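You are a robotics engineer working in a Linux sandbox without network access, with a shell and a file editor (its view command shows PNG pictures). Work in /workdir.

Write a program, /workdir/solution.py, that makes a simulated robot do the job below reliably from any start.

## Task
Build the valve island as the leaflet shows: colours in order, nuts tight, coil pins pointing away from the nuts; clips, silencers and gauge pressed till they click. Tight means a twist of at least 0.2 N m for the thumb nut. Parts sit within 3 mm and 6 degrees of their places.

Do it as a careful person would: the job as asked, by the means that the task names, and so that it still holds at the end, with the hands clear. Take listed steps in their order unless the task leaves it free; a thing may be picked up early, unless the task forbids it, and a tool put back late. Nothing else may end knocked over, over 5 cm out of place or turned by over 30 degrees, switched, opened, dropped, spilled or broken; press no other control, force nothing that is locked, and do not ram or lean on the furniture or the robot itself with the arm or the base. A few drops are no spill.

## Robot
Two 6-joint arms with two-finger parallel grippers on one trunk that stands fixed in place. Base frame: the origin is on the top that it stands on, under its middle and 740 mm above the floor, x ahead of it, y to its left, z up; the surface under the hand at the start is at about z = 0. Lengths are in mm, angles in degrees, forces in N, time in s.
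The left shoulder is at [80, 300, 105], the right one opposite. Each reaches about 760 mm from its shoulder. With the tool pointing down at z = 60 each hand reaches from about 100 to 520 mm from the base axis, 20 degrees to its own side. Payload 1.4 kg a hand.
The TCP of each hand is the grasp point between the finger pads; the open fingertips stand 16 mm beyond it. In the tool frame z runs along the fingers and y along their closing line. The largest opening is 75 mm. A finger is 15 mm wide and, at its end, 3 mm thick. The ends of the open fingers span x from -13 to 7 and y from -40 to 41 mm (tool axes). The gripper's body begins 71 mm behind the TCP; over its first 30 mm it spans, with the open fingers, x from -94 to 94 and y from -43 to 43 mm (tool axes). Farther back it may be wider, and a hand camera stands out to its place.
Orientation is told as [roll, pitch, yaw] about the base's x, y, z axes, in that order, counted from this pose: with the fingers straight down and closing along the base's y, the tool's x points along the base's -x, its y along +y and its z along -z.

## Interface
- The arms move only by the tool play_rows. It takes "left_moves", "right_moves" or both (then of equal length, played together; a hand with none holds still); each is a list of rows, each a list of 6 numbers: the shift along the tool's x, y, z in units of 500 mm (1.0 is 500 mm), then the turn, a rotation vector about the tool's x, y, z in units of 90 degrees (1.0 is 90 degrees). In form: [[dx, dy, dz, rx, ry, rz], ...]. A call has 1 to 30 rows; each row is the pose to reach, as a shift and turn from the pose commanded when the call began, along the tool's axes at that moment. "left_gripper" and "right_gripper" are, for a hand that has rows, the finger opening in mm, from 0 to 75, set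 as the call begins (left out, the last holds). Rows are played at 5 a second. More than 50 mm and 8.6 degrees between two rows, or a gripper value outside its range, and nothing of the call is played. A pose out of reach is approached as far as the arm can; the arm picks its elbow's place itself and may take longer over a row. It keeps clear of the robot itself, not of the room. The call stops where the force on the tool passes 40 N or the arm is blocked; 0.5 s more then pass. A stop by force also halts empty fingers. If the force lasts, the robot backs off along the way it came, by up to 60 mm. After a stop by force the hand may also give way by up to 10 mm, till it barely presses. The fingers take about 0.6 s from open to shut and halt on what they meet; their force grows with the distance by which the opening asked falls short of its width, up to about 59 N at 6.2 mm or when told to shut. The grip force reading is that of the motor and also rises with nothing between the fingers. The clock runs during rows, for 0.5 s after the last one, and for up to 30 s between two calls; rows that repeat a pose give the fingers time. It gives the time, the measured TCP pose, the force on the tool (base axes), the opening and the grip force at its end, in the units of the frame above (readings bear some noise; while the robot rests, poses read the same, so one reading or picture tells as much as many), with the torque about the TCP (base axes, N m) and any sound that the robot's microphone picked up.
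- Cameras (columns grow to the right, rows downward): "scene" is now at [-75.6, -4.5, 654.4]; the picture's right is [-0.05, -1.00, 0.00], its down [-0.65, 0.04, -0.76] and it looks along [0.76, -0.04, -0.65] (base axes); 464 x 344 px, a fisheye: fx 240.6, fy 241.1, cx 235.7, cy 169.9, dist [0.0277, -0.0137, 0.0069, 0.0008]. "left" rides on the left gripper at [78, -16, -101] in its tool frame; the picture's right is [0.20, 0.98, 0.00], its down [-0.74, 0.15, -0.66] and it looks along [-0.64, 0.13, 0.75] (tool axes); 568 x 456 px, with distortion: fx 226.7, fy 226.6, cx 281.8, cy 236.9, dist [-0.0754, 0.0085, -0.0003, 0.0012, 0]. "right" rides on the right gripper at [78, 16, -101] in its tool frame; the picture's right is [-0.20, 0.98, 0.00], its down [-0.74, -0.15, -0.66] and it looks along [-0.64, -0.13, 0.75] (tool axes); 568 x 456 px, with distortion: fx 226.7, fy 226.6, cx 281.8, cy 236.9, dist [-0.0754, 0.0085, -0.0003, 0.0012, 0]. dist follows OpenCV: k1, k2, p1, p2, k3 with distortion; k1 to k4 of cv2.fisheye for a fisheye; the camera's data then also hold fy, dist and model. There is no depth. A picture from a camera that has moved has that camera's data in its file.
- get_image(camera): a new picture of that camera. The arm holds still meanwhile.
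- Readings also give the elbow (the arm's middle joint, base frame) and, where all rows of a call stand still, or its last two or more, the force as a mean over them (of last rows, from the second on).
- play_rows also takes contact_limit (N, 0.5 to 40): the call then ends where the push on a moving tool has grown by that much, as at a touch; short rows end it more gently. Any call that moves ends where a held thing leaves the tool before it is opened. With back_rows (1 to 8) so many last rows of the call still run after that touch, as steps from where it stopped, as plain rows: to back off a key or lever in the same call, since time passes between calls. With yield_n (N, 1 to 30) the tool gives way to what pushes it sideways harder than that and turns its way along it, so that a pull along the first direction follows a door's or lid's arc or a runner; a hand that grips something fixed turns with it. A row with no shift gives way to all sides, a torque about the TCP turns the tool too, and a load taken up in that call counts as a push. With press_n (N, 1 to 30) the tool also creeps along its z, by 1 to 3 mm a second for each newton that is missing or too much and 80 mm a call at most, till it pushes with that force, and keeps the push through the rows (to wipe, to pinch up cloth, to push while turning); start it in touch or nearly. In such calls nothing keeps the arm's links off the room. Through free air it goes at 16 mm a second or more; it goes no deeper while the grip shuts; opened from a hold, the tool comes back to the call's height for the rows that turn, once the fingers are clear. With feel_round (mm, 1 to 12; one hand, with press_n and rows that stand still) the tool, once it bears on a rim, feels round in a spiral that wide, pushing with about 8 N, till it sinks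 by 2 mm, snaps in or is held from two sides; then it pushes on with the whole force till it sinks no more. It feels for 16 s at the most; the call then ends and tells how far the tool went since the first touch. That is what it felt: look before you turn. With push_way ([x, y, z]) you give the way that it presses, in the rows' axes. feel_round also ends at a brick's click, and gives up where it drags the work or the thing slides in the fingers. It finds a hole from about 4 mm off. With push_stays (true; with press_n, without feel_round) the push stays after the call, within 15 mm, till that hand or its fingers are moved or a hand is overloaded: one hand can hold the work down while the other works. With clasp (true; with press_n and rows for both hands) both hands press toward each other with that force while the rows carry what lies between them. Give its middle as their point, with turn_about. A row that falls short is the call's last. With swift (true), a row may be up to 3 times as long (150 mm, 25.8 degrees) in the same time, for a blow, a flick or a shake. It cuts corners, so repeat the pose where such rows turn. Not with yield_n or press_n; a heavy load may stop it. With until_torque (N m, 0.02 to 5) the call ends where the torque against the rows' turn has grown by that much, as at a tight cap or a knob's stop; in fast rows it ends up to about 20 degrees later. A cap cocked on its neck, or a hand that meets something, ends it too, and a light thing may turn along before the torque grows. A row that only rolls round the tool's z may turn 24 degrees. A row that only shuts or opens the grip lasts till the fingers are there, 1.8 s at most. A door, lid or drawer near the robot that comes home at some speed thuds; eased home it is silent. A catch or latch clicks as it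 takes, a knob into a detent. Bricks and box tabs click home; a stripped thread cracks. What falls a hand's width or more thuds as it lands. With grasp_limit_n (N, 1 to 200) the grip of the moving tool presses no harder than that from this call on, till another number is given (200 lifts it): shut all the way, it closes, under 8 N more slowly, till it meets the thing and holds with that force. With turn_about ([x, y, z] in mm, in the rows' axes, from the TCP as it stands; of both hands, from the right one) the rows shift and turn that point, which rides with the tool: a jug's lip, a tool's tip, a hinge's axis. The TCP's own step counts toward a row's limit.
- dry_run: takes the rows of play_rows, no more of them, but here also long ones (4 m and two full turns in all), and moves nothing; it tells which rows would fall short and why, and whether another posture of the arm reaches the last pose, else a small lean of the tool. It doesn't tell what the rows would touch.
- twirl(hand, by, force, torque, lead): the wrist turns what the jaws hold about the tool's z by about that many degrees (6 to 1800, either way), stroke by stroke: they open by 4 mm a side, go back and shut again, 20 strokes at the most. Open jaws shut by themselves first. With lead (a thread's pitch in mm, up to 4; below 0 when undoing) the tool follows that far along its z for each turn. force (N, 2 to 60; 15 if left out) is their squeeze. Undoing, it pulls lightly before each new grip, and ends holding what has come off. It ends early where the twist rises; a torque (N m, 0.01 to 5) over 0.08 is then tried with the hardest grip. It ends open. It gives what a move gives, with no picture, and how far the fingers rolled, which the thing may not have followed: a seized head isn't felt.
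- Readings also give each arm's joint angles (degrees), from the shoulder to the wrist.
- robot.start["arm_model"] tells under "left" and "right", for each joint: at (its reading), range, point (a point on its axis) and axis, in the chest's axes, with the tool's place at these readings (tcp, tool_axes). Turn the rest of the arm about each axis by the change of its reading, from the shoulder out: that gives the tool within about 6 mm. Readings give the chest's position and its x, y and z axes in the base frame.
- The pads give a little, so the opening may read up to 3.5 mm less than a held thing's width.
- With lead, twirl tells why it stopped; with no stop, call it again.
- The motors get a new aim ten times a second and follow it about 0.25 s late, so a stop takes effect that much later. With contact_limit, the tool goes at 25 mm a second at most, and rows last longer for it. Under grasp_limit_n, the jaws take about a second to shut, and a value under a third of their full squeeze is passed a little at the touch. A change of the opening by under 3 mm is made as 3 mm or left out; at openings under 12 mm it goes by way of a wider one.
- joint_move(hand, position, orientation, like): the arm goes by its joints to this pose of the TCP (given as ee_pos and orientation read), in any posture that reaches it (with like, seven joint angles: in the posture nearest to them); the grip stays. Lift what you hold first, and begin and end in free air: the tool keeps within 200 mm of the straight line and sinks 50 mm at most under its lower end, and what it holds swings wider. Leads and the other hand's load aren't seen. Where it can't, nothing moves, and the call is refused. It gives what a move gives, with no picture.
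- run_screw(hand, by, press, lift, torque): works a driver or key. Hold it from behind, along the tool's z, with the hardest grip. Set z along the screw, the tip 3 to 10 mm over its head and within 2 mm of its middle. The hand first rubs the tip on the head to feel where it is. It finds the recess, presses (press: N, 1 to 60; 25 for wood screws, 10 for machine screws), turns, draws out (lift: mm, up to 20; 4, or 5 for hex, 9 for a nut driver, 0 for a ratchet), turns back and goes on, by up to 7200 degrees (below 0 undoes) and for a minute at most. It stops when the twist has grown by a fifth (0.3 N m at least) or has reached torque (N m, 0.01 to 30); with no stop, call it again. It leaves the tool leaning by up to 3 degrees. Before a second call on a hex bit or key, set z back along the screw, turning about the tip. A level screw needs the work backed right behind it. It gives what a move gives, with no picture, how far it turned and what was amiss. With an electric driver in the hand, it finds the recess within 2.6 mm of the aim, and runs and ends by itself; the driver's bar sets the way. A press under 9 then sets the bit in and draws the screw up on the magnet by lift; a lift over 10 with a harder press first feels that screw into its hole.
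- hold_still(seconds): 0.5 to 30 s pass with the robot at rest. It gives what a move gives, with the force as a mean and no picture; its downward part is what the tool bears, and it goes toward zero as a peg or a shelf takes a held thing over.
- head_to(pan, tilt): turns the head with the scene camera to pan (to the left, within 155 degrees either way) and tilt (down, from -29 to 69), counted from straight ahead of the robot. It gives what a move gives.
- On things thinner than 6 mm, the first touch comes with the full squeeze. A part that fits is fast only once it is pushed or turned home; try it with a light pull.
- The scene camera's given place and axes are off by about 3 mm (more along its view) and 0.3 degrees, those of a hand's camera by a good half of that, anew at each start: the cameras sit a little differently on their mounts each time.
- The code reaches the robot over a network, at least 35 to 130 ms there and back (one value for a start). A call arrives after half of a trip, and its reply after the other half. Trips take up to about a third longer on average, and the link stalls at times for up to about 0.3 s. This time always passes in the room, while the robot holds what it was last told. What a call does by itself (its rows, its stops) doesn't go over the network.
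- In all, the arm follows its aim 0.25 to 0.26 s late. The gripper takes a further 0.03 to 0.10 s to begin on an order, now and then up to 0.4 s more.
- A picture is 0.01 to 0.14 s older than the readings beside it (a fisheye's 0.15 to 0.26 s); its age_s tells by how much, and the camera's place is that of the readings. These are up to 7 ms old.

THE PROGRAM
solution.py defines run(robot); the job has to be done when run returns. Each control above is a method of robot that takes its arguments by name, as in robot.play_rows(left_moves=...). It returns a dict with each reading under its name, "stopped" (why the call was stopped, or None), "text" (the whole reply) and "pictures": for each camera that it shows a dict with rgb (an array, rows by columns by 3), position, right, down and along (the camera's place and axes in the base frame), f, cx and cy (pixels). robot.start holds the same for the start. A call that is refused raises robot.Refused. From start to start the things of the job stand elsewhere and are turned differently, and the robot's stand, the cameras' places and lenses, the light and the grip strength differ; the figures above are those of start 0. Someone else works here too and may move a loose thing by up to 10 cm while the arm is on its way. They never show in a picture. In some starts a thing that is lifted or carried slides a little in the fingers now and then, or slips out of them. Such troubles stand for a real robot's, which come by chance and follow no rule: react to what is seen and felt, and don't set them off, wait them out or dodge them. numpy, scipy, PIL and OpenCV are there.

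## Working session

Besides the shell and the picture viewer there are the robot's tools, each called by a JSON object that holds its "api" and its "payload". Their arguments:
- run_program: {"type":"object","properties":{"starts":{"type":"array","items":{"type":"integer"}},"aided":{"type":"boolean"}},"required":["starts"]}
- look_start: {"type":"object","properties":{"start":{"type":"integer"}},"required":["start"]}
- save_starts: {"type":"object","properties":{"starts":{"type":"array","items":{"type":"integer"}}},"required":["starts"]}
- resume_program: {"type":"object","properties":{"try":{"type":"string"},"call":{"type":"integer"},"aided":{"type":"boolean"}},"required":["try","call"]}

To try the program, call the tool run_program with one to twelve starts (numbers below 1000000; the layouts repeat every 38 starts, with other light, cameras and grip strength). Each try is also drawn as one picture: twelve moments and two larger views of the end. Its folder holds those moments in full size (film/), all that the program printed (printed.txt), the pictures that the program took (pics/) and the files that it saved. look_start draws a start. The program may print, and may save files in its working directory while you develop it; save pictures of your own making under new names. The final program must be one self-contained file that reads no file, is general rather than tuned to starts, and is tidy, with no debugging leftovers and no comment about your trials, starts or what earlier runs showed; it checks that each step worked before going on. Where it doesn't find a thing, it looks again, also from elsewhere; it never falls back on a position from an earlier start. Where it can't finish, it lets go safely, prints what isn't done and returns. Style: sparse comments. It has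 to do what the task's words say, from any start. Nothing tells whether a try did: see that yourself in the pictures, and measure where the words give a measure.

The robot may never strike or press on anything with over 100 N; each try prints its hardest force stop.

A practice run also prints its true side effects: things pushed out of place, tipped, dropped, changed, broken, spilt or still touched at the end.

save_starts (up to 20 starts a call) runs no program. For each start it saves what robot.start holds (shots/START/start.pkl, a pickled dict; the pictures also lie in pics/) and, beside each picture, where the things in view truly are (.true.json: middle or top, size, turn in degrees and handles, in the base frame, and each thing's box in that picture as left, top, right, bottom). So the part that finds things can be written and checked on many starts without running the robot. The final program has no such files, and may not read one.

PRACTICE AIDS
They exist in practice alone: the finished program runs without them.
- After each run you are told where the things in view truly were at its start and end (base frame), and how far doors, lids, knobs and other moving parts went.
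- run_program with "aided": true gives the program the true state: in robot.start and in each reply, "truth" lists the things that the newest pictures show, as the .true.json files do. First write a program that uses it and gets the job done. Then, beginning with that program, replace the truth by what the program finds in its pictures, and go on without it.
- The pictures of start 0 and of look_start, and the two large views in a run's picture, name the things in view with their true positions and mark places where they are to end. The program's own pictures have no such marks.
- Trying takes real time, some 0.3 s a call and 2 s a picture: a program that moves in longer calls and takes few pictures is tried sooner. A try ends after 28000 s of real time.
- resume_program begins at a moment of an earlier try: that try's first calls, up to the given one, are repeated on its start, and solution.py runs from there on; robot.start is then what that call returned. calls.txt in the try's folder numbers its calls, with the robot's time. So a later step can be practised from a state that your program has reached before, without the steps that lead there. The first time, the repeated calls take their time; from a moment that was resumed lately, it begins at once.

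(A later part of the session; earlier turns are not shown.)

```bash
cd /workdir && cat src/j_world.py src/l_handle.py
```

```text
# ---------------------------------------------------------------- the workplace

FIT_NOISE = (0.15, 0.15, 0.15, 0.05, 0.05, 0.05)


class World:
    """What is known of the workplace, and the looking that keeps it so."""

    def __init__(self, robot):
        self.robot, self.errors = robot, Errors()
        self.arms = [Arm(robot, name, self.errors) for name in ('left', 'right')]
        self.arms[0].other, self.arms[1].other = self.arms[::-1]
        self.loose, self.island, self.furniture, self.origin, self.mat = [], MANIFOLD, [], None, None
        self.unseen = np.ones(len(SPOTS))

    def place(self, x):
        return self.origin @ shift(*x[PLACE[:2]]) @ rz(x[PLACE[2]])

    @property
    def manifold(self):
        return self.place(self.errors.x)

    def bodies(self):
        return [(self.island, self.manifold), (STAND, np.eye(4)), *self.furniture]

    def solids(self, without=(), island=None):
        (_, far), (right, left) = self.mat
        bounds = [slab((far, far + 200), (-1500, 1500), (0, 900)), slab((-500, far), (right - 200, right), (0, 900)),
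                  slab((150, far), (left, left + 700), (0, 110))]
        bodies = [(island or self.island, self.manifold), *self.bodies()[1:]]
        bodies += [part.body for part in self.loose if part not in without]
        return bounds + [solid for body in bodies for solid in hull(*body)]

    def room_for(self, arm, island=None):
        return Room(self.solids(island=island) + arm_solids(arm.other.frames(arm.other.q)))

    def screens(self, view):
        """The known bodies that may hide things in a view."""
        bodies = self.bodies()
        for arm in self.arms:
            if arm is view.arm:
                bodies += [(finger_screen(round(arm.width)), arm.tcp)] + arm.load()
            else:
                bodies += arm_screens(arm.side, arm.frames(arm.q), arm.width)
        return bodies

    def scene(self, pan=None, tilt=None):
        reply = self.robot.start
        if pan is not None:
            self.robot.head_to(pan=pan, tilt=tilt)
            self.robot.hold_still(seconds=0.5)
            reply = self.robot.get_image(camera='scene')
        view = View(reply['pictures']['scene'])
        given = view.pose
        view.camera, view.states, view.arm = lambda x: nudge(given, x[SCENE]), SCENE, None
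        view.pose = view.camera(self.errors.x)
        return view

    def sight(self, view, shape, pose_of, states, others=(), least=0.55, wide=True, silhouette=False):
        """Learns from where a view shows a body whose pose follows from the state. Tells if it was seen."""
        errors = self.errors
        guess = pose_of(errors.x)
        H, before = errors.expect(lambda x: inv(view.camera(x)) @ pose_of(x), states, FIT_NOISE)
        A = np.array([view.pixels(apply(nudge(guess, 0.01 * e), shape.middle)) for e in np.r_[np.eye(6), [[0] * 6]]])
        A = (A[:6] - A[6]).T * 100
        weights = np.linalg.inv(A @ before @ A.T)
        offsets = [d for d in 8.0 * (np.argwhere(np.ones((15, 15))) - 7) if d @ weights @ d <= 3 * 3 * wide]
        starts = [nudge(guess, before @ A.T @ weights @ d) for d in offsets]
        if len(starts) > 3:
            rough = sorted((Fit(view, shape, guess, before, others, (6, 4), s) for s in starts), key=lambda f: -f.score)
            starts = [fit.pose for fit in rough[:3]]
        fit = max((Fit(view, shape, guess, before, others, start=s, silhouette=silhouette) for s in starts),
                  key=lambda f: f.score)
        view.score, view.fit = fit.score, fit
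        if fit.score < least or fit.count < 40:
            return False
        errors.learn(H, before, gap(guess, fit.pose), np.linalg.inv(fit.info) if len(offsets) == 1 else before)
        view.pose = view.camera(errors.x)
        return len(offsets) == 1 or self.sight(view, shape, pose_of, states, others, least, False, silhouette)

    def sight_island(self, view):
        others = self.screens(view)[1:] + [part.body for part in self.loose]
        return self.sight(view, self.island, self.place, np.r_[view.states, PLACE], others)

    def unsettle(self, shifted, turned):
        """The manifold stands loose and may have been pushed."""
        self.errors.P[PLACE, PLACE] += np.square([shifted, shifted, turned])

    def follow_island(self, view):
        if not self.sight_island(view):
            self.unsettle(8, 3)
            if not self.sight_island(view):
                raise Trouble('the manifold is not where it was')

    def sight_fingers(self, view):
        arm = view.arm
        return self.sight(view, fingers(round(arm.width, 1)), arm.tool, arm.first + MOUNT, least=0.45, wide=False,
                          silhouette=True)

    def sight_held(self, view):
        """Measures how the part lies in the fingers."""
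        arm = view.arm
        others = [(finger_screen(round(arm.width)), arm.tcp), (self.island, self.manifold)]
        spread = spread_about(inv(arm.in_hand) @ shift(0, 0, 8), (3, 0.2, 3, 0.5, 4, 0.7))
        guess = arm.tcp @ arm.in_hand
        fit = Fit(view, arm.part.kind.shape, guess, spread, others)
        for enough, leans in ((0.62, (-16, 0, 16)), (0.5, (-48, -32, 32, 48))):
            if fit.score < enough:
                starts = [arm.tcp @ shift(x, 0, 8 + z) @ ry(a) @ shift(0, 0, -8) @ arm.in_hand
                          for x, z, a in itertools.product((-6, 0, 6), (0, 6), leans)]
                fit = max([fit] + [Fit(view, arm.part.kind.shape, s, spread, others) for s in starts],
                          key=lambda f: f.score)
        view.held = fit
        if fit.score > 0.4:
            arm.in_hand = inv(arm.tcp) @ fit.pose
        return fit.score > 0.4

    def refit(self, view, part, along=4.0):
        """Measures anew a part that lies about where it was seen."""
        others = self.screens(view) + [p.body for p in self.loose if p is not part]
        return Fit(view, part.kind.shape, part.pose, lying_spread(part.kind, part.pose, along, 1.5, 0.3, 6), others)

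    def refurnish(self, view):
        """Measures the leaflet and the rail anew where a hand's picture shows enough of them."""
        for k, (shape, pose) in enumerate(self.furniture * (not view.fisheye)):
            others = [body for body in self.screens(view) if body[0] is not shape]
            fit = Fit(view, shape, pose, spread_about(inv(pose) @ shift(pose[:3, 3]), (4, 4, 0.5, 0.1, 0.2, 0.7)), others)
            if fit.score > 0.65 and fit.count > 50:
                self.furniture[k] = shape, fit.pose

    def take_stock(self, view, near=None, within=np.inf, any_way=False):
        """Brings the list of loose parts up to date with a view."""
        self.refurnish(view)
        reach = 2000 if view.fisheye else 460
        finder = Finder(view, self.screens(view), self.mat, reach)
        found = finder.parts(KINDS, near, within, any_way)
        for part in found:
            part.trust = part.quality * (1.0 if part.distance < 340 else 0.6) * min(finder.sees(part) + 0.4, 1)
        for old in list(self.loose):
            rivals = [part for part in found if norm(part.centre - old.centre) < 24]
            asked = near is None or norm(old.centre[:2] - near[:2]) < within
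            if any(old.trust > 1.3 * part.trust for part in rivals):
                found = [part for part in found if part not in rivals]
            elif rivals or (asked and finder.sees(old) > (0.9 if view.fisheye else 0.6)):
                self.loose.remove(old)
        self.loose += found
        pixels = view.pixels(SPOTS)
        shown = view.inside(pixels) & (nearest(finder.clear, pixels) > 0)
        if near is not None:
            shown &= norm(SPOTS[:, :2] - near[:2], axis=1) < within
        self.unseen[shown] *= 0.4 if view.fisheye else 0.05
        return found


# ---------------------------------------------------------------- looking round, picking up, laying down

HEAD_POSES = ((28, 60), (-28, 60))


class Handler(World):
    def travel(self, arm, q, opening=None, settle=False):
        opening, arm.trim = arm.opening if opening is None else opening, np.zeros(6)
        router = Router(self, arm, opening if arm.part is None else arm.width)
        if arm.adrift:
            for path in router.ways_up(arm.q)[:1]:
                if len(path) > 1:
                    arm.follow(path)
            arm.jump(arm.q)
        paths = router.route(arm.q, q)
        if len(paths) > 1 and len(paths[0]) > 1 and opening != arm.opening:
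            arm.follow(paths.pop(0))
        arm.follow(*paths, grip=None if opening == arm.opening else opening, settle=settle)

    def make_room(self, arm):
        if np.abs(arm.q - arm.park).max() > 8:
            self.travel(arm, arm.park)

    def look_at(self, arm, target, like=None, distance=245):
        """A picture of a point by a hand's camera; an empty hand opens for it."""
        self.make_room(arm.other)
        opening = 75.0 if arm.part is None else None
        for q in itertools.islice(Router(self, arm, opening or arm.width).lookouts(target, like, distance), 4):
            try:
                Router(self, arm, opening or arm.width).route(arm.q, q)
            except Trouble:
                continue
            self.travel(arm, q, opening)
            return arm.picture()
        raise Trouble(f'the {arm.name} hand gets no view')

    def prepare(self):
        """Finds the fixed things, parks the arms, and lets each hand learn its errors on the manifold."""
        for pose in ((), (0, 48), (25, 48), (-25, 48)):
            view = self.scene(*pose)
            fit = find_manifold(view)
            if fit.score > 0.6:
                break
        else:
            raise Unfinished('the manifold was not found')
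        self.origin = shift(*fit.pose[:2, 3]) @ rz(bearing(fit.pose[:3, 0]))
        views = [view] + [self.scene(*pose) for pose in HEAD_POSES]
        self.furnish(views)
        for view in views:
            self.sight_island(view)
            self.take_stock(view)
        for arm in self.arms:
            arm.park = self.parking(arm, 45)
            self.travel(arm, arm.park, 75.0)
        views += [self.scene(*pose) for pose in HEAD_POSES]
        self.furnish(views)
        for view in views[-2:]:
            self.take_stock(view)
        for arm in self.arms:
            self.calibrate(arm)

    def furnish(self, views):
        self.mat = find_mat(views)
        self.mat[0, 0] = max(self.mat[0, 0], -40)
        leaflet = max((find_leaflet(view, self.manifold) for view in views[::2]), key=lambda fit: fit.score)
        rail = max((find_rail(view) for view in views), key=lambda fit: fit.score)
        self.furniture = [(LEAFLET, leaflet.pose)] + [(RAIL, rail.pose)] * (rail.score > 0.6)

    def parking(self, arm, outward):
        room = Room(self.solids())
        poses = [TUCKED + (arm.side * heading, 0, 0, 0, 0, 0) for heading in range(outward, -16, -15)]
        return next((q for q in poses if hand_clearance(arm, q, room, 75, enough=50) >= 45), poses[-1])

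    def calibrate(self, arm):
        seen = 0
        for along, yaw, lean in ((40, 0, -20), (-60, 55, -35), (-20, -55, -5), (80, -20, -45), (0, 25, -10), (0, 0, -30)):
            target = apply(self.manifold, (0, 30 * arm.side + along, DECK))
            view = self.look_at(arm, target, rz(bearing(target - arm.foot) / 2 + yaw) @ ry(lean) @ DOWN, 270)
            self.sight_fingers(view)
            if self.sight_island(view):
                self.take_stock(view)
                seen += 1
            if seen == 4:
                return
        if seen < 2:
            raise Unfinished(f'the {arm.name} hand does not see the manifold')

    def search(self, kind, around=None):
        """Looks with the head, then with the hands wherever least has been seen, till a part of this kind shows."""
        self.unseen = np.maximum(self.unseen, 0.3)
        for outward in (45, 0):
            for arm in self.arms:
                self.travel(arm, self.parking(arm, outward))
            for pose in HEAD_POSES:
                self.take_stock(self.scene(*pose))
            if any(part.kind is kind and part.quality > 0.4 for part in self.loose):
                return
        hidden = Room([solid for body in self.bodies() for solid in hull(*body)]).distances(SPOTS).min(0) < 15
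        (near, far), (right, left) = self.mat
        on_mat = (SPOTS[:, 0] > near + 20) & (SPOTS[:, 0] < far - 50) & (SPOTS[:, 1] > right + 50) & (SPOTS[:, 1] < left)
        patches = norm(SPOTS[:, None] - SPOTS[None, ::2], axis=2) < 110
        for _ in range(30):
            reach = np.array([norm(SPOTS[:, :2] - arm.foot[:2], axis=1) for arm in self.arms])
            weights = self.unseen * on_mat * ~hidden * (reach.min(0) < 680)
            if around is not None:
                weights *= 1 + 10 * (norm(SPOTS - around, axis=1) < 160)
            best = (weights @ patches).argmax()
            target = np.average(SPOTS, 0, weights * patches[:, best] + 1e-9)
            self.unseen[patches[:, best]] *= 0.4
            try:
                arm = min(self.arms, key=lambda a: norm(target - a.foot))
                self.take_stock(self.look_at(arm, target, distance=280), any_way=True)
            except Trouble:
                continue
            if any(part.kind is kind and part.quality > 0.35 for part in self.loose):
                return
        raise Unfinished(f'no {kind.name} was found')

    def choose(self, seat, parts, ways):
        """The part that is easiest to take for a seat, and the plan for it."""
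        options = []
        for way in ways:
            for part in parts:
                plan = Plan(self, part, seat, way)
                doubt = 20 * max(0.5 - part.quality, 0) + 4 * part.failures - 3 * (part.seen_by is not None)
                options.append((plan.cost + doubt, part, plan))
            if min(option[0] for option in options) < (HAND_OVER + 3 if way == DIRECT else np.inf):
                break
        return min(options, key=lambda option: option[0])[1:]

    def fetch(self, seat):
        """Gets a part into a hand, held so that it can go to its seat."""
        last_seen = None
        for _ in range(18):
            parts = [part for part in self.loose if part.kind is seat.kind]
            if not parts:
                self.search(seat.kind, last_seen)
                continue
            part, plan = self.choose(seat, parts, (DIRECT, DETOUR, ROUGH))
            last_seen = part.centre
            if self.take(part, plan):
                if plan.next_rest is None:
                    return plan.place
                self.lay_down(plan.place, plan.next_rest)
        raise Trouble(f'no {seat.kind.name} could be picked up')

    def take(self, part, plan):
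        """One step toward holding a part: a close look, clearing round it, or the pick. Tells if it is held."""
        arm = plan.pick.arm if plan.pick else min(self.arms, key=lambda a: norm(part.centre - a.foot))
        if part.seen_by is not arm:
            self.inspect(arm, part, plan.pick and plan.pick.tool)
        elif plan.pick:
            return self.pick(part, plan.pick, plan.way == ROUGH)
        else:
            part.failures, part.seen_by = part.failures + 1, None
            for other in [p for p in self.loose if p is not part and norm(p.centre - part.centre) < 170]:
                if Plan(self, part, plan.seat, ROUGH, [other]).pick:
                    self.set_aside(other)
                    break
        return False

    def set_aside(self, part):
        """Moves a part to where it is easily reached."""
        seat, spot = next(seat for seat in SEATS[::-1] if seat.kind is part.kind), part.centre
        for _ in range(6):
            parts = [p for p in self.loose if p.kind is part.kind and norm(p.centre - spot) < 30]
            if not parts:
                return
            part, plan = self.choose(seat, parts, (ASIDE, ROUGH))
            if plan.pick is None:
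                return
            if self.take(part, plan):
                return self.lay_down(plan.place, plan.next_rest)

    def clear_ahead(self, seat):
        """Brings out the parts that the island would shut in once this seat is filled."""
        later = SEATS[SEATS.index(seat) + 1:]
        for part in list(self.loose):
            last = next((s for s in later[::-1] if s.kind is part.kind), None)
            if last and part in self.loose and part.quality > 0.4 and norm(part.centre - self.manifold[:3, 3]) < 330:
                gone = [p for p in self.loose if KINDS.index(p.kind) < KINDS.index(part.kind)]
                if Plan(self, part, last, DETOUR, gone, last.island).pick is None:
                    if Plan(self, part, last, DETOUR, gone).pick or not Plan(self, part, last, ROUGH, gone, last.island).pick:
                        self.set_aside(part)

    def inspect(self, arm, part, like):
        """Looks at a part and what lies round it from close by."""
        centre = part.centre
        part.trust = 0.0
        view = self.look_at(arm, centre, like)
        found = self.take_stock(view, centre, 140)
        if not any(p.kind is part.kind and p.quality > 0.5 for p in found):
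            found = self.take_stock(view, centre, 140, any_way=True)
        for old in self.loose:
            old.seen_by = arm if old in found and norm(old.centre - centre) < 60 else None
            old.failures = max(old.failures, part.failures * (norm(old.centre - centre) < 24))
        if part in self.loose:
            self.loose.remove(part)

    def grasp(self, part, stance, rough=False):
        """Shuts the fingers on a part after a last look at it. Tells if they hold it."""
        arm = stance.arm
        self.travel(arm, arm.solve(shift(0, 0, LIFT) @ stance.tool), stance.opening, settle=True)
        fit = self.refit(arm.picture(), part)
        part.seen_by = None
        if fit.score < 0.45 or norm(fit.pose[:3, 3] - part.pose[:3, 3]) > 10:
            part.failures += 0.5
            return False
        T = fit.pose @ inv(part.pose) @ stance.tool
        part.pose, part.failures = fit.pose, part.failures + 1
        above = arm.line(shift(0, 0, LIFT - 8) @ T)
        arm.follow(above, arm.line(shift(0, 0, 1) @ T, above[-1]), speed=0.35, settle=True)
        arm.settle(T, 1.8, 3)
        off = gap(arm.tcp, T)
        if norm(off[:3]) < 7:
            arm.grip(0, 200 if stance.proper else 22)
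        loose = rough or not stance.proper
        if not stance.width - 4.5 - 12 * loose < arm.width < min(stance.width + 2.5 + 20 * loose, stance.opening - 2):
            self.let_go(arm, stance.opening)
            return False
        arm.part, arm.in_hand = part, nudge(np.eye(4), off * (1, 0, 1, 0, 1, 0)) @ inv(stance.grip)
        arm.held_width = arm.width
        return True

    def pick(self, part, stance, rough):
        if not self.grasp(part, stance, rough):
            return False
        self.loose.remove(part)
        self.rise(stance.arm, LIFT)
        return True

    def rise(self, arm, height):
        arm.trim = np.zeros(6)
        path = arm.line(shift(0, 0, height) @ arm.tcp)
        arm.follow(path[:max((arm.leeway(path) > -2).sum(), 2)], speed=0.4)

    def let_go(self, arm, opening, lift=LIFT):
        arm.part = None
        arm.grip(opening)
        self.rise(arm, lift)

    def lay_down(self, stance, rest):
        arm, part = stance.arm, stance.arm.part
        self.travel(arm, arm.solve(shift(0, 0, LIFT) @ stance.tool), settle=True)
        self.sight_held(arm.picture())
        T = stance.part_pose @ inv(arm.in_hand)
        if not arm.holds:
            raise Trouble(f'the {part.kind.name} slipped out')
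        if not (arm.leeway(arm.solve(T)) > 0 and (LOW_POINTS @ T[2] > LOW_MARGINS - 2.5).all()):
            T = stance.tool
            T[2, 3] -= min(apply(T @ arm.in_hand, part.kind.shape.rims[:, 0])[:, 2].min(), (LOW_POINTS @ T[2]).min())
        arm.follow(arm.line(shift(0, 0, 4) @ T), speed=0.35, settle=True)
        q = arm.solve(T)
        arm.play(arm.shaken(q + arm.give(q, -2 * EZ), (1.0, 0.75)))
        self.loose.append(Part(part.kind, rest, stance.part_pose))
        self.let_go(arm, stance.opening)

    def put_away(self, arm):
        """Lays down a part however it lies in the fingers."""
        part, room, options = arm.part, self.room_for(arm, FINISHED), []
        part.pose, opening = arm.tcp @ arm.in_hand, min(arm.width + 22, 75)
        axes = slice(2, 3) if part.kind.turned else slice(0, 3)
        spots = free_spots(self, room, part)
        for lean, yaw, spot in itertools.product(range(-50, 41, 5), range(-120, 121, 40), spots):
            T = shift(spot) @ rz(bearing(spot - arm.foot) + yaw) @ ry(lean) @ DOWN
            pose = T @ arm.in_hand
            tilts = [norm(pose[2, axes] - rest[2, axes]) + 0.03 * k for k, rest in enumerate(part.kind.rests)]
            if part.kind.turned and abs(pose[2, 2]) > 0.7:
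                tilts = np.add(tilts, norm(pose[2, :2]))
            up = -apply(pose, part.kind.shape.rims[::3, 0])[:, 2].min()
            extra = max((LOW_MARGINS - LOW_POINTS @ T[2]).max() - up, 0)
            cost = 30 * min(tilts) + extra + abs(lean + 10) / 20 + abs(yaw) / 80 + norm(spot - arm.foot) / 150
            options.append((cost, int(np.argmin(tilts)), shift(0, 0, up + extra) @ T))
        for _, rest, T in sorted(options, key=lambda option: option[0]):
            qs = arm.solve(np.array([T, shift(0, 0, LIFT) @ T]))
            if arm.leeway(qs).min() > 3 and all(hand_clearance(arm, q, room, opening) > 5 for q in qs):
                return self.lay_down(Stance(arm, T @ arm.in_hand, inv(arm.in_hand), arm.width, opening), rest)
        raise Trouble(f'no place is free for the {part.kind.name}')
```

```bash
cd /workdir && cat src/k_plan.py src/c_parts.py
```

```text
# ---------------------------------------------------------------- choosing grips

LIFT, HAND_OVER = 36.0, 9.0
DIRECT, DETOUR, ASIDE, ROUGH = range(4)
LOW_POINTS = np.array([(6.3, 0, TIP, 1), (-6.6, 0, TIP, 1), (-48, 0, -34, 1), (-92, 0, -64, 1), (84, 0, -108, 1)])
LOW_MARGINS = np.array([1.5, 1.5, 5, 9, 32])


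class Stance:
    """A hand on a part that is at a certain pose."""

    def __init__(self, arm, part_pose, grip, width, opening, proper=True):
        self.arm, self.part_pose, self.grip, self.width, self.opening = arm, part_pose, grip, width, opening
        self.tool, self.proper = part_pose @ grip, proper


@functools.lru_cache(maxsize=None)
def grips(kind):
    """Poses of the tool on a part, the widths there, how much each is disliked, and if it does for fitting."""
    out, own = [], Room(hull(kind.shape, np.eye(4)))
    for rank, (point, closing, width, depth) in enumerate(kind.holds):
        for flip, lean in itertools.product((0,) if kind.turned else (0, 180), range(-180, 180, 5)):
            G = shift(point) @ swing(EY, closing) @ ry(lean) @ rz(flip) @ DOWN @ shift(0, 0, -depth)
            if own.clearance([moved(G, balls) for balls in hand_balls(0, width + 4)]) > 0.3:
                out.append((G, width, 1.5 * rank ** 2, closing is kind.holds[0][1]))
    return [np.array(column) for column in zip(*out)]


def hand_clearance(arm, q, room, width, load=(), enough=15.0):
    frames = arm.frames(q)
    groups = [moved(frames[6], balls) for balls in (*hand_balls(arm.side, round(width)), *load)]
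    shoulder = Room([post(frames[1][:3, 3], frames[2][:3, 3], 34)]).clearance(groups[1:], enough)
    return room.clearance(groups + [arm_balls(frames) + [0, 0, 0, 6]], shoulder)


def spun(kind, pose, rough=False):
    """Poses that are alike to the hand. rough: also askew, for a part that can't be reached squarely."""
    standing = kind.turned and abs(pose[2, 2]) > 0.9
    poses = [pose @ rz(a) for a in range(0, 360, 15 if standing else 180 if kind.turned else 360)]
    if not rough:
        return poses
    point, centre = shift(kind.holds[0][0]), shift(apply(pose, kind.shape.middle))
    if standing:
        return poses + [shift(0, 0, 3.5) @ T @ point @ rx(a) @ inv(point) for a in (-14, 14) for T in poses]
    return [centre @ rz(a) @ inv(centre) @ T for a in (0, -12, 12, -24, 24, -36, 36) for T in poses]


def free_spots(world, room, part):
    """Open places on the mat: some that both hands reach, and one near the part."""
    (_, far), (right, left) = world.mat
    x, y = SPOTS[:, 0], SPOTS[:, 1]
    spots = SPOTS[(x > 120) & (x < far - 150) & (y > right + 120) & (y < left - 80) & (world.unseen < 0.5)]
    space = np.minimum(room.distances(spots + 8 * EZ).min(0), room.distances(spots + 50 * EZ).min(0))
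    space = np.minimum(space - part.kind.shape.radius, 45)
    reach = np.array([norm(spots[:, :2] - arm.foot[:2], axis=1) for arm in world.arms])
    awkward = [np.maximum(reach.max(0) - 340, 0)] * 2 + [np.abs(r - 300) / 2 for r in reach]
    out = []
    for cost in awkward:
        worth = space - 0.25 * cost - 0.02 * norm(spots - part.centre, axis=1) - 1e3 * (space < 12)
        for spot in out:
            worth -= 30 * (norm(spots - spot, axis=1) < 60)
        if len(spots) and worth.max() > -500:
            out.append(spots[worth.argmax()])
    return out


class Plan:
    """The easiest way for a part to its seat.

    way: DIRECT, DETOUR (it may be laid down on the way), ASIDE (it must be), ROUGH (and may be taken askew).
    Tables run over arm, state (0: as it lies, 1: seated, others: laid down), pose in that state, and grip.
    """

    def __init__(self, world, part, seat, way, without=(), island=None):
        self.world, self.kind, self.seat, self.way = world, part.kind, seat, way
        stages = [world.solids([part] * (way != ROUGH) + [*without], island),
                  world.solids([part, *without], seat.island), world.solids([part, *without], FINISHED)]
        parked = [arm_solids(arm.frames(arm.park)) for arm in world.arms[::-1]]
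        self.rooms = [[Room(solids + other) for solids in stages] for other in parked]
        states = [(part.pose, part.rest, 0), (world.manifold @ seat.pose, 0, 0)]
        if way != DIRECT:
            states += [(shift(spot) @ rz(yaw) @ rest, k, HAND_OVER + 5 * (k > 0))
                       for spot in free_spots(world, Room(stages[2]), part) for k, rest in enumerate(part.kind.rests)
                       for yaw in part.kind.yaws(k, 30) if k == 0 or part.rest > 0]
        poses, self.rests, self.tolls = (np.array(column) for column in zip(*states))
        poses = [spun(part.kind, pose, way == ROUGH and k == 0) for k, pose in enumerate(poses)]
        self.poses = np.array([row + [np.zeros((4, 4))] * (max(map(len, poses)) - len(row)) for row in poses])
        self.lifts = np.where(np.arange(len(poses)) == 1, seat.travel + 8, LIFT)
        self.costs, self.openings = self.first_costs(), {}
        self.costs[[arm is not part.seen_by for arm in world.arms], 0] += 1.0
        self.costs[:, 0] += (way == ROUGH) * np.linspace(0, 6, self.poses.shape[1])[:, None]
        self.cost, self.pick, self.place, self.next_rest = np.inf, None, None, None
        for _ in range(1200):
            cost, keys = self.cheapest()
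            unchecked = [key for key in keys if key not in self.openings]
            if not unchecked and keys:
                self.cost, self.pick, self.place = cost, self.stance(keys[0]), self.stance(keys[1])
                self.next_rest = None if keys[1][1] == 1 else self.rests[keys[1][1]]
            if not unchecked:
                break
            self.check(unchecked[0])

    def first_costs(self):
        G, widths, dislike, proper = grips(self.kind)
        T = self.poses[:, :, None] @ G
        lean = np.degrees(np.arcsin(np.clip(T[..., 2, 0], -1, 1)))
        heights = T[..., 2, :] @ LOW_POINTS.T - (np.abs(T[..., 2, 1]) * (widths / 2 + 6))[..., None]
        ok = (T[..., 2, 2] < -0.4) & (np.abs(T[..., 2, 1]) < 0.26) & (heights > LOW_MARGINS).all(-1)
        ok[1] &= proper & (lean[1] > self.seat.leans[0] - 1) & (lean[1] < self.seat.leans[1] + 1)
        raised = T.copy()
        raised[..., 2, 3] += self.lifts[:, None, None]
        costs = np.full((2, *ok.shape), np.inf)
        for cost, arm in zip(costs, self.world.arms):
            q = arm.solve(T[ok])
            leeway = np.minimum(arm.leeway(q), arm.leeway(arm.solve(raised[ok])) + 1)
            strain = (np.abs(q[:, 4]) / 60 + np.abs(q[:, 5]) / 150 + np.maximum(q[:, 1] - 20, 0) / 25
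                      + 12 / np.maximum(leeway, 1) + np.abs(lean[ok] + 10) / 20)
            cost[ok] = np.where(leeway > 3, strain, np.inf)
        return costs + dislike / 2

    def cheapest(self):
        best = self.costs.min(2)
        holding, lying = [best[:, 1]], []
        for _ in range(2 * (len(self.tolls) > 2)):
            lying.append((best[:, 2:] + holding[-1][:, None]).min((0, 2)) + self.tolls[2:])
            laid = (best[:, 2:] + lying[-1][:, None]).min(1)
            holding.append(np.minimum(best[:, 1], laid))
        if self.way >= ASIDE:
            holding[-1] = laid if lying else holding[-1] + np.inf
        total, keys, state = (best[:, 0] + holding[-1]).min(), [], 0
        while np.isfinite(total) and state != 1:
            hold = holding.pop()
            arm, grip = np.unravel_index((best[:, state] + hold).argmin(), hold.shape)
            after = 1 if hold[arm, grip] == best[arm, 1, grip] else 2 + (best[arm, 2:, grip] + lying.pop()).argmin()
            keys += [(arm, s, self.costs[arm, s, :, grip].argmin(), grip) for s in (state, after)]
            state = after
        return total, keys

    def stance(self, key):
        grip, width, _, proper = (column[key[3]] for column in grips(self.kind))
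        return Stance(self.world.arms[key[0]], self.poses[key[1:3]], grip, width, self.openings.get(key), proper)

    def check(self, key):
        stance, best, state = self.stance(key), np.inf, min(key[1], 2)
        self.openings[key], rough = None, self.way == ROUGH and state == 0
        for extra, cost in ((16, 0), (9, 1)) if state == 1 else ((22 + 12 * rough, 0), (13 + 7 * rough, 1.5), (7, 6)):
            space, least, opening = 9.0, 2 - 2.5 * rough, min(stance.width + extra, 75)
            for height in (0, 0.5, 1):
                q = stance.arm.solve(shift(0, 0, height * self.lifts[key[1]]) @ stance.tool)
                if space >= least:
                    space = hand_clearance(stance.arm, q, self.rooms[key[0]][state], opening, enough=space)
            if space >= least and cost + 0.5 * (9 - space) < best:
                best, self.openings[key] = cost + 0.5 * (9 - space), opening
            if best < cost + 1.5:
                break
        self.costs[key] += best


# ---------------------------------------------------------------- finding a way

TUCKED = np.array([0, -10, 85, 70, 0, 0.0])
UNKNOWN_THINGS = slab((-300, 900), (-1200, 1200), (-50, 70))


def joint_line(a, b):
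    return np.linspace(a, b, int(np.abs((b - a) / (2, 2, 2, 3, 3, 4)).max()) + 2)


class Router:
    """Ways for one arm as it is now. Long moves stay above anything that may lie unseen on the bench."""

    def __init__(self, world, arm, opening):
        solids = world.solids() + arm_solids(arm.other.frames(arm.other.q))
        self.arm, self.opening, self.bodies = arm, opening, world.bodies()
        self.low, self.high = Room(solids + [slab((-300, 900), (-1200, 1200), (-50, 0))]), Room(solids + [UNKNOWN_THINGS])
        self.load = []
        if arm.part is not None:
            spots = arm.part.kind.shape.rims[::5, 0]
            self.load = [np.c_[apply(arm.in_hand, spots), np.zeros(len(spots))]]

    def space(self, q, room):
        return hand_clearance(self.arm, q, room, self.opening, self.load)

    def clear(self, path, room, least):
        if self.arm.leeway(path[1:]).min(initial=9) < min(self.arm.leeway(path[0]), 1) - 1:
            return False
        return all(self.space(q, room) >= least for k in (2, 0, 1, 3) for q in path[k::4])

    def ways_up(self, q):
        """Short paths from q to where there is room all round."""
        least, T = min(self.space(q, self.low), 9) - 2, self.arm.frames(q)[6]
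        inward = unit((self.arm.foot - T[:3, 3]) * (1, 1, 0))
        paths = [q[None]] + [self.arm.line(shift(rise * EZ + pull * inward) @ T, q)
                             for pull in (0, 45, 110, -50) for rise in (30, 60, 100)]
        paths += [joint_line(q, np.r_[q[0], TUCKED[1:5], q[5]])]
        good = (p for p in paths if self.arm.leeway(p[-1]) > -1 and self.space(p[-1], self.high) >= 14
                and self.clear(p, self.low, least))
        return list(itertools.islice(good, 3)) or self.climb(q, least)

    def climb(self, q, least):
        """Feels a way out of a tight place, step by step."""
        path, steps = [q], np.random.default_rng(0).normal(size=(40, 6)) * (1.5, 1.5, 2, 3, 3, 4)
        for _ in range(16):
            options = [p for p in path[-1] + steps if self.arm.leeway(p) > 0 and self.space(p, self.low) >= least]
            if options:
                path.append(max(options, key=lambda p: self.space(p, self.high) + 0.5 * self.space(p, self.low)))
            if self.space(path[-1], self.high) >= 14:
                return [np.array(path)]
        return []

    def route(self, start, goal):
        """Paths that lead from start to goal one after another."""
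        step = gap(self.arm.frames(start)[6], self.arm.frames(goal)[6])
        if norm(step[:3]) < 150 and norm(step[3:]) < 50:
            path = self.arm.line(self.arm.frames(goal)[6], start)
            if self.clear(path, self.low, min(self.space(start, self.low), self.space(goal, self.low), 11) - 1.5):
                return [path]
        pairs = list(itertools.product(self.ways_up(start), self.ways_up(goal)))
        tucked = [np.r_[q[0], TUCKED[1:5], q[5]] for q in (start, goal)]
        between = (tucked[0] + tucked[1]) / 2
        vias = [[], [between], tucked[:1], tucked[1:], tucked, [TUCKED], [between * (1, 1, 1, 1, 1, 0)],
                [tucked[0] * (0, 1, 1, 1, 1, 1), TUCKED], [tucked[0], TUCKED, tucked[1]]]
        for via, (up, down) in itertools.product(vias, pairs):
            stops = [up[-1], *via, down[-1]]
            paths = [joint_line(a, b) for a, b in zip(stops, stops[1:])]
            if all(self.clear(path, self.high, 12) for path in paths):
                return [up, *paths, down[::-1]]
        raise Trouble(f'no free way for the {self.arm.name} arm')

    def lookouts(self, target, like=None, distance=245):
        """Joint angles from which the hand's camera sees a point, the best first."""
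        arm = self.arm
        heading = bearing(target - arm.foot)
        like = rz(heading) @ ry(-15) @ DOWN if like is None else shift(-like[:3, 3]) @ like
        turns = np.array([like] + [rz(heading + yaw) @ ry(lean) @ DOWN
                                   for yaw in range(-140, 141, 20) for lean in range(-50, 41, 10)])
        sights = list(itertools.product((0, -25, 30, 70, 140), (0, -0.17, 0.17, -0.35, 0.35)))
        backs = [shift(-arm.mount[:3, 3] - (distance + far) * unit(np.array([-0.53, 0.07 * arm.side + aside, 0.845])))
                 for far, aside in sights]
        T = (shift(target) @ turns[:, None] @ np.array(backs)).reshape(-1, 4, 4)
        costs = np.add.outer([norm(turn_of(inv(like) @ R)) / 20 for R in turns],
                             [abs(far) / 35 + 8 * abs(aside) for far, aside in sights]).ravel()
        q = arm.solve(T)
        fair = np.flatnonzero((arm.leeway(q) > 2) & (T[:, 2] @ LOW_POINTS.T > LOW_MARGINS + 82).all(1))
        for k in fair[costs[fair].argsort()][:400]:
            eye = apply(T[k], arm.mount[:3, 3])
            ways = target + 12 * np.array([EX, -EX, EY, -EY]) - eye
            if (cast(self.bodies, eye, unit(ways))[0] > norm(ways, axis=1) - 50).all() and self.space(q[k], self.high) >= 14:
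                yield q[k]


# ---------------------------------------------------------------- the kit

STATIONS = 114.9 - 54.0 * np.arange(4)
DECK, STUD_X, STUD_TOP, TUBE_X, TUBE_TOP = 32.0, -23.9, 76.2, 22.1, 100.5
PORTS = [(27.9, -92.0, BLUE), (-27.9, -92.0, BLUE), (0.0, -126.8, RED)]
PORT_TOP = 46.5


def manifold_shape():
    solids = [box((-44.5, 44.5), (-149.3, 149.3), (4, DECK), STEEL, MIRROR)]
    for y in STATIONS:
        solids += [box((-15.85, 14.15), (y - 15, y + 15), (DECK, DECK + 0.1), DARK),
                   rod((STUD_X, y, DECK), STUD_TOP - DECK, 3, MIRROR), rod((TUBE_X, y, DECK), 7.8, 3, MIRROR)]
        for d in (-10, 10):
            solids += [rod((-44.5, y + d, 14.4), 6.5, 7, BRASS, -EX, lines=False),
                       rod((-51, y + d, 14.4), 4.9, 5.8, BLUE, -EX)]
    solids.append(rod((0, -149.3, 16), 11, 7, BLUE, -EY, lines=False))
    for x, y, paint in PORTS:
        less = float(paint == RED)
        solids += [rod((x, y, DECK), 11.9, 8.3 - less, BRASS), rod((x, y, DECK + 11.9), 2.6, 7.9 - less, paint),
                   rod((x, y, PORT_TOP), 0.1, 3.8 - less, HOLE)]
    return Shape(solids)


def valve_shape(paint):
    labels = [box((-20, 20.8), sorted((16 * s, 16.1 * s)), (11, 24), WHITE) for s in (-1, 1)]
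    return Shape([box((-38, 38), (-16, 16), (0, 30), paint, MIRROR if paint == STEEL else paint),
                  rod((TUBE_X, 0, 30), 38.5, 4.9, MIRROR), rod((STUD_X, 0, 30), 0.1, 3.15, HOLE),
                  rod((-1.5, 8.7, 30), 0.3, 2.7, YELLOW), *labels], 1.8)


def coil_shape(paint):
    pins = [box((19.8, 29.2), (y - 0.4, y + 0.4), (9, 15.3), STEEL) for y in (-5.6, 5.6)]
    return Shape([box((-15, 17), (-14, 14), (0, 30), paint), box((17, 19.8), (-10, 10), (4, 25.6), paint),
                  rod((0, 0, 30), 0.1, 5.25, HOLE), rod((0, 0, 0), 0.1, 5.25, HOLE, -EZ), *pins,
                  box((19.8, 29.2), (-3.1, 3.1), (21.6, 22.4), STEEL),
                  box((-15.1, -15), (-11, 11), (12, 23.5), WHITE)], 1.5)


MANIFOLD = manifold_shape()
NUT = Shape([rod((0, 0, 0), 6.4, 7, BRASS), rod((0, 0, 6.4), 11.2, 13, BRASS), rod((0, 0, 17.9), 0.1, 3.1, HOLE),
             rod((0, 0, 0), 0.1, 3.1, HOLE, -EZ)], 1.5)
CLIP = Shape([rod((0, 0, 0), 13.3, 10, YELLOW), rod((0, 0, 0), 0.1, 5, HOLE, -EZ)], 1.5)
SILENCER = Shape([rod((0, 0, 0), 13.2, 4, DARK), rod((0, 0, 13.2), 7.3, 9, DARK), rod((0, 0, 20.5), 26.5, 8.8, WHITE)],
                 1.5)
GAUGE = Shape([rod((0, 0, 0), 14, 3, BRASS), rod((0, 0, 14), 11, 7, BRASS), rod((0, 0, 25), 18.4, 21, DARK),
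               rod((0, 0, 43.5), 0.1, 18.7, WHITE)], 1.8)
LEAFLET = Shape([box((0, 1), (-210.5, 210.5), (0, 300), WHITE)], 8)
RAIL = Shape([box((-15, 15), (-78, 78), (0, 19), WHITE), box((-11, 11), (-92, 92), (0, 2), WHITE)]
             + [rod((0, y, 19), 0.1, 4 if y else 3, HOLE) for y in (-62, 0, 62)], 3)
STAND = Shape([rod((0, 0, 0), 25, 52, DARK), rod((0, 0, 0), 520, 24, DARK, ry(-12)[:3, 2])]
              + [box((22, 98), (y - 102, y + 102), (0, 8), DARK) for y in (-300, 300)]
              + [rod((60, y, 0), 135, 40, DARK) for y in (-300, 300)], 40)


class Kind:
    """A sort of part. rests: how it can lie, the usual ways first.

    holds: (point, closing line, width, depth in the fingers); the first closing line is the one to fit it by.
    """

    def __init__(self, name, shape, paint, turned, tips, usual, holds):
        self.name, self.shape, self.paint, self.turned, self.usual, self.holds = name, shape, paint, turned, usual, holds
        self.rests = []
        for tip in tips:
            spots = apply(tip, shape.rims[:, 0])
            middle = (spots.min(0) + spots.max(0)) / 2
            self.rests.append(shift(-middle[0], -middle[1], -spots[:, 2].min()) @ tip)

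    def yaws(self, rest, step):
        return [0] if self.turned and abs(self.rests[rest][2, 2]) > 0.9 else range(0, 360, step)


def valve_kind(name, paint):
    return Kind(name + ' valve', valve_shape(paint), paint, False, [rx(0), rx(90), rx(-90), ry(90), ry(-90)], 1,
                [((0, 0, 15), EY, 32, 7), ((-18, 0, 15), EY, 32, 7), ((TUBE_X, 0, 50), EX, 9.8, 8)])


def coil_kind(name, paint):
    return Kind(name + ' coil', coil_shape(paint), paint, False, [rx(0), rx(90), rx(-90), ry(-90), rx(180)], 1,
                [((0, 0, 16), EY, 28, 7), ((1, 0, 15), EZ, 30, 7), ((7.1, 0, 14), EX, 44.2, 7)])


VALVES = {name: valve_kind(name, paint) for name, paint in (('blue', BLUE), ('silver', STEEL), ('red', RED))}
COILS = {name: coil_kind(name, paint) for name, paint in (('black', DARK), ('green', GREEN))}
THUMB_NUT = Kind('thumb nut', NUT, BRASS, True, [rx(0), ry(90), rx(180)], 1, [((0, 0, 12), EY, 26, 9)])
COIL_CLIP = Kind('clip', CLIP, YELLOW, True, [rx(0), ry(90), rx(180)], 1, [((0, 0, 9), EY, 20, 10)])
PLUG_SILENCER = Kind('silencer', SILENCER, WHITE, True, [ry(90), rx(0), rx(180)], 1,
                     [((0, 0, 33), EY, 17.6, 10.5), ((0, 0, 23.5), EZ, 47, 10.5)])
PLUG_GAUGE = Kind('gauge', GAUGE, DARK, True, [rx(0), ry(90), rx(180)], 2, [((0, 0, 33), EY, 42, 8)])
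KINDS = [*VALVES.values(), *COILS.values(), THUMB_NUT, COIL_CLIP, PLUG_SILENCER, PLUG_GAUGE]


class Seat:
    """A part's place on the manifold. travel: how far it slides on. mouth: its point that meets first."""

    def __init__(self, kind, where, spot, travel, mouth=(0, 0, 0), leans=(-65, 40)):
        self.kind, self.name, self.pose, self.travel = kind, f'{kind.name} {where}', shift(*spot), travel
        self.mouth, self.leans, self.island = mouth, leans, None


def leaflet_steps():
    """The seats in the leaflet's order, each with the island as it is by then, and the finished island."""
    stations = [(f'on station {k + 1}', y) for k, y in enumerate(STATIONS)]
    seats = [Seat(VALVES[colour], where, (0, y, DECK), STUD_TOP - DECK, (STUD_X, 0, 0))
             for colour, (where, y) in zip(('blue', 'silver', 'red', 'silver'), stations)]
    seats += [Seat(THUMB_NUT, where, (STUD_X, y, 62), STUD_TOP - 62, leans=(0, 0)) for where, y in stations]
    seats += [Seat(COILS[colour], where, (TUBE_X, y, 62), TUBE_TOP - 62)
              for colour, (where, y) in zip(('black', 'green', 'green', 'black'), stations)]
    seats += [Seat(COIL_CLIP, where, (TUBE_X, y, 92), TUBE_TOP - 92) for where, y in stations]
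    seats += [Seat(PLUG_GAUGE if paint == RED else PLUG_SILENCER, f'in port {k + 1}', (x, y, PORT_TOP - 13), 13)
              for k, (x, y, paint) in enumerate(PORTS)]
    island = MANIFOLD
    for seat in seats:
        seat.island = island
        island = Shape(island.solids + [placed(seat.pose, solid) for solid in seat.kind.shape.solids])
    return seats, island


SEATS, FINISHED = leaflet_steps()

TIP = 14.3


def finger_piece(side, width, *levels):
    """A piece of a finger between two levels, each (z, back x, front x, inner y, outer y)."""
    return block([(level[1 + i], side * (width / 2 + level[3 + j]), level[0])
                  for i in (0, 1) for j in (0, 1) for level in levels], DARK)


@functools.lru_cache(maxsize=64)
def fingers(width):
    """The fingers as the hand's camera sees them."""
    rib = [(-62.3, -1.7, 6.3, 0, 25.2), (-54.5, -1.7, 6.3, 0, 25.2), (-12.3, -1.7, 6.3, 0, 7.6),
           (TIP, -1.7, 6.3, 0, 2.85)]
    plate = [(-34.1, -47.8, -1.7, 2, 5), (TIP, -6.6, -1.7, 0, 2.85)]
    return Shape([finger_piece(side, width, *pair) for side in (-1, 1) for pair in (*zip(rib, rib[1:]), plate)], 3)


@functools.lru_cache(maxsize=64)
def finger_screen(width):
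    """All that the fingers may hide."""
    levels = [(-72, -94, 7.5, 0, 27), (-54.5, -78, 7, 0, 26), (-12.3, -29.5, 6.6, 0, 8), (TIP + 0.3, -6.9, 6.6, 0, 3.2)]
    return Shape([finger_piece(side, width, *pair) for side in (-1, 1) for pair in zip(levels, levels[1:])], 20)
```

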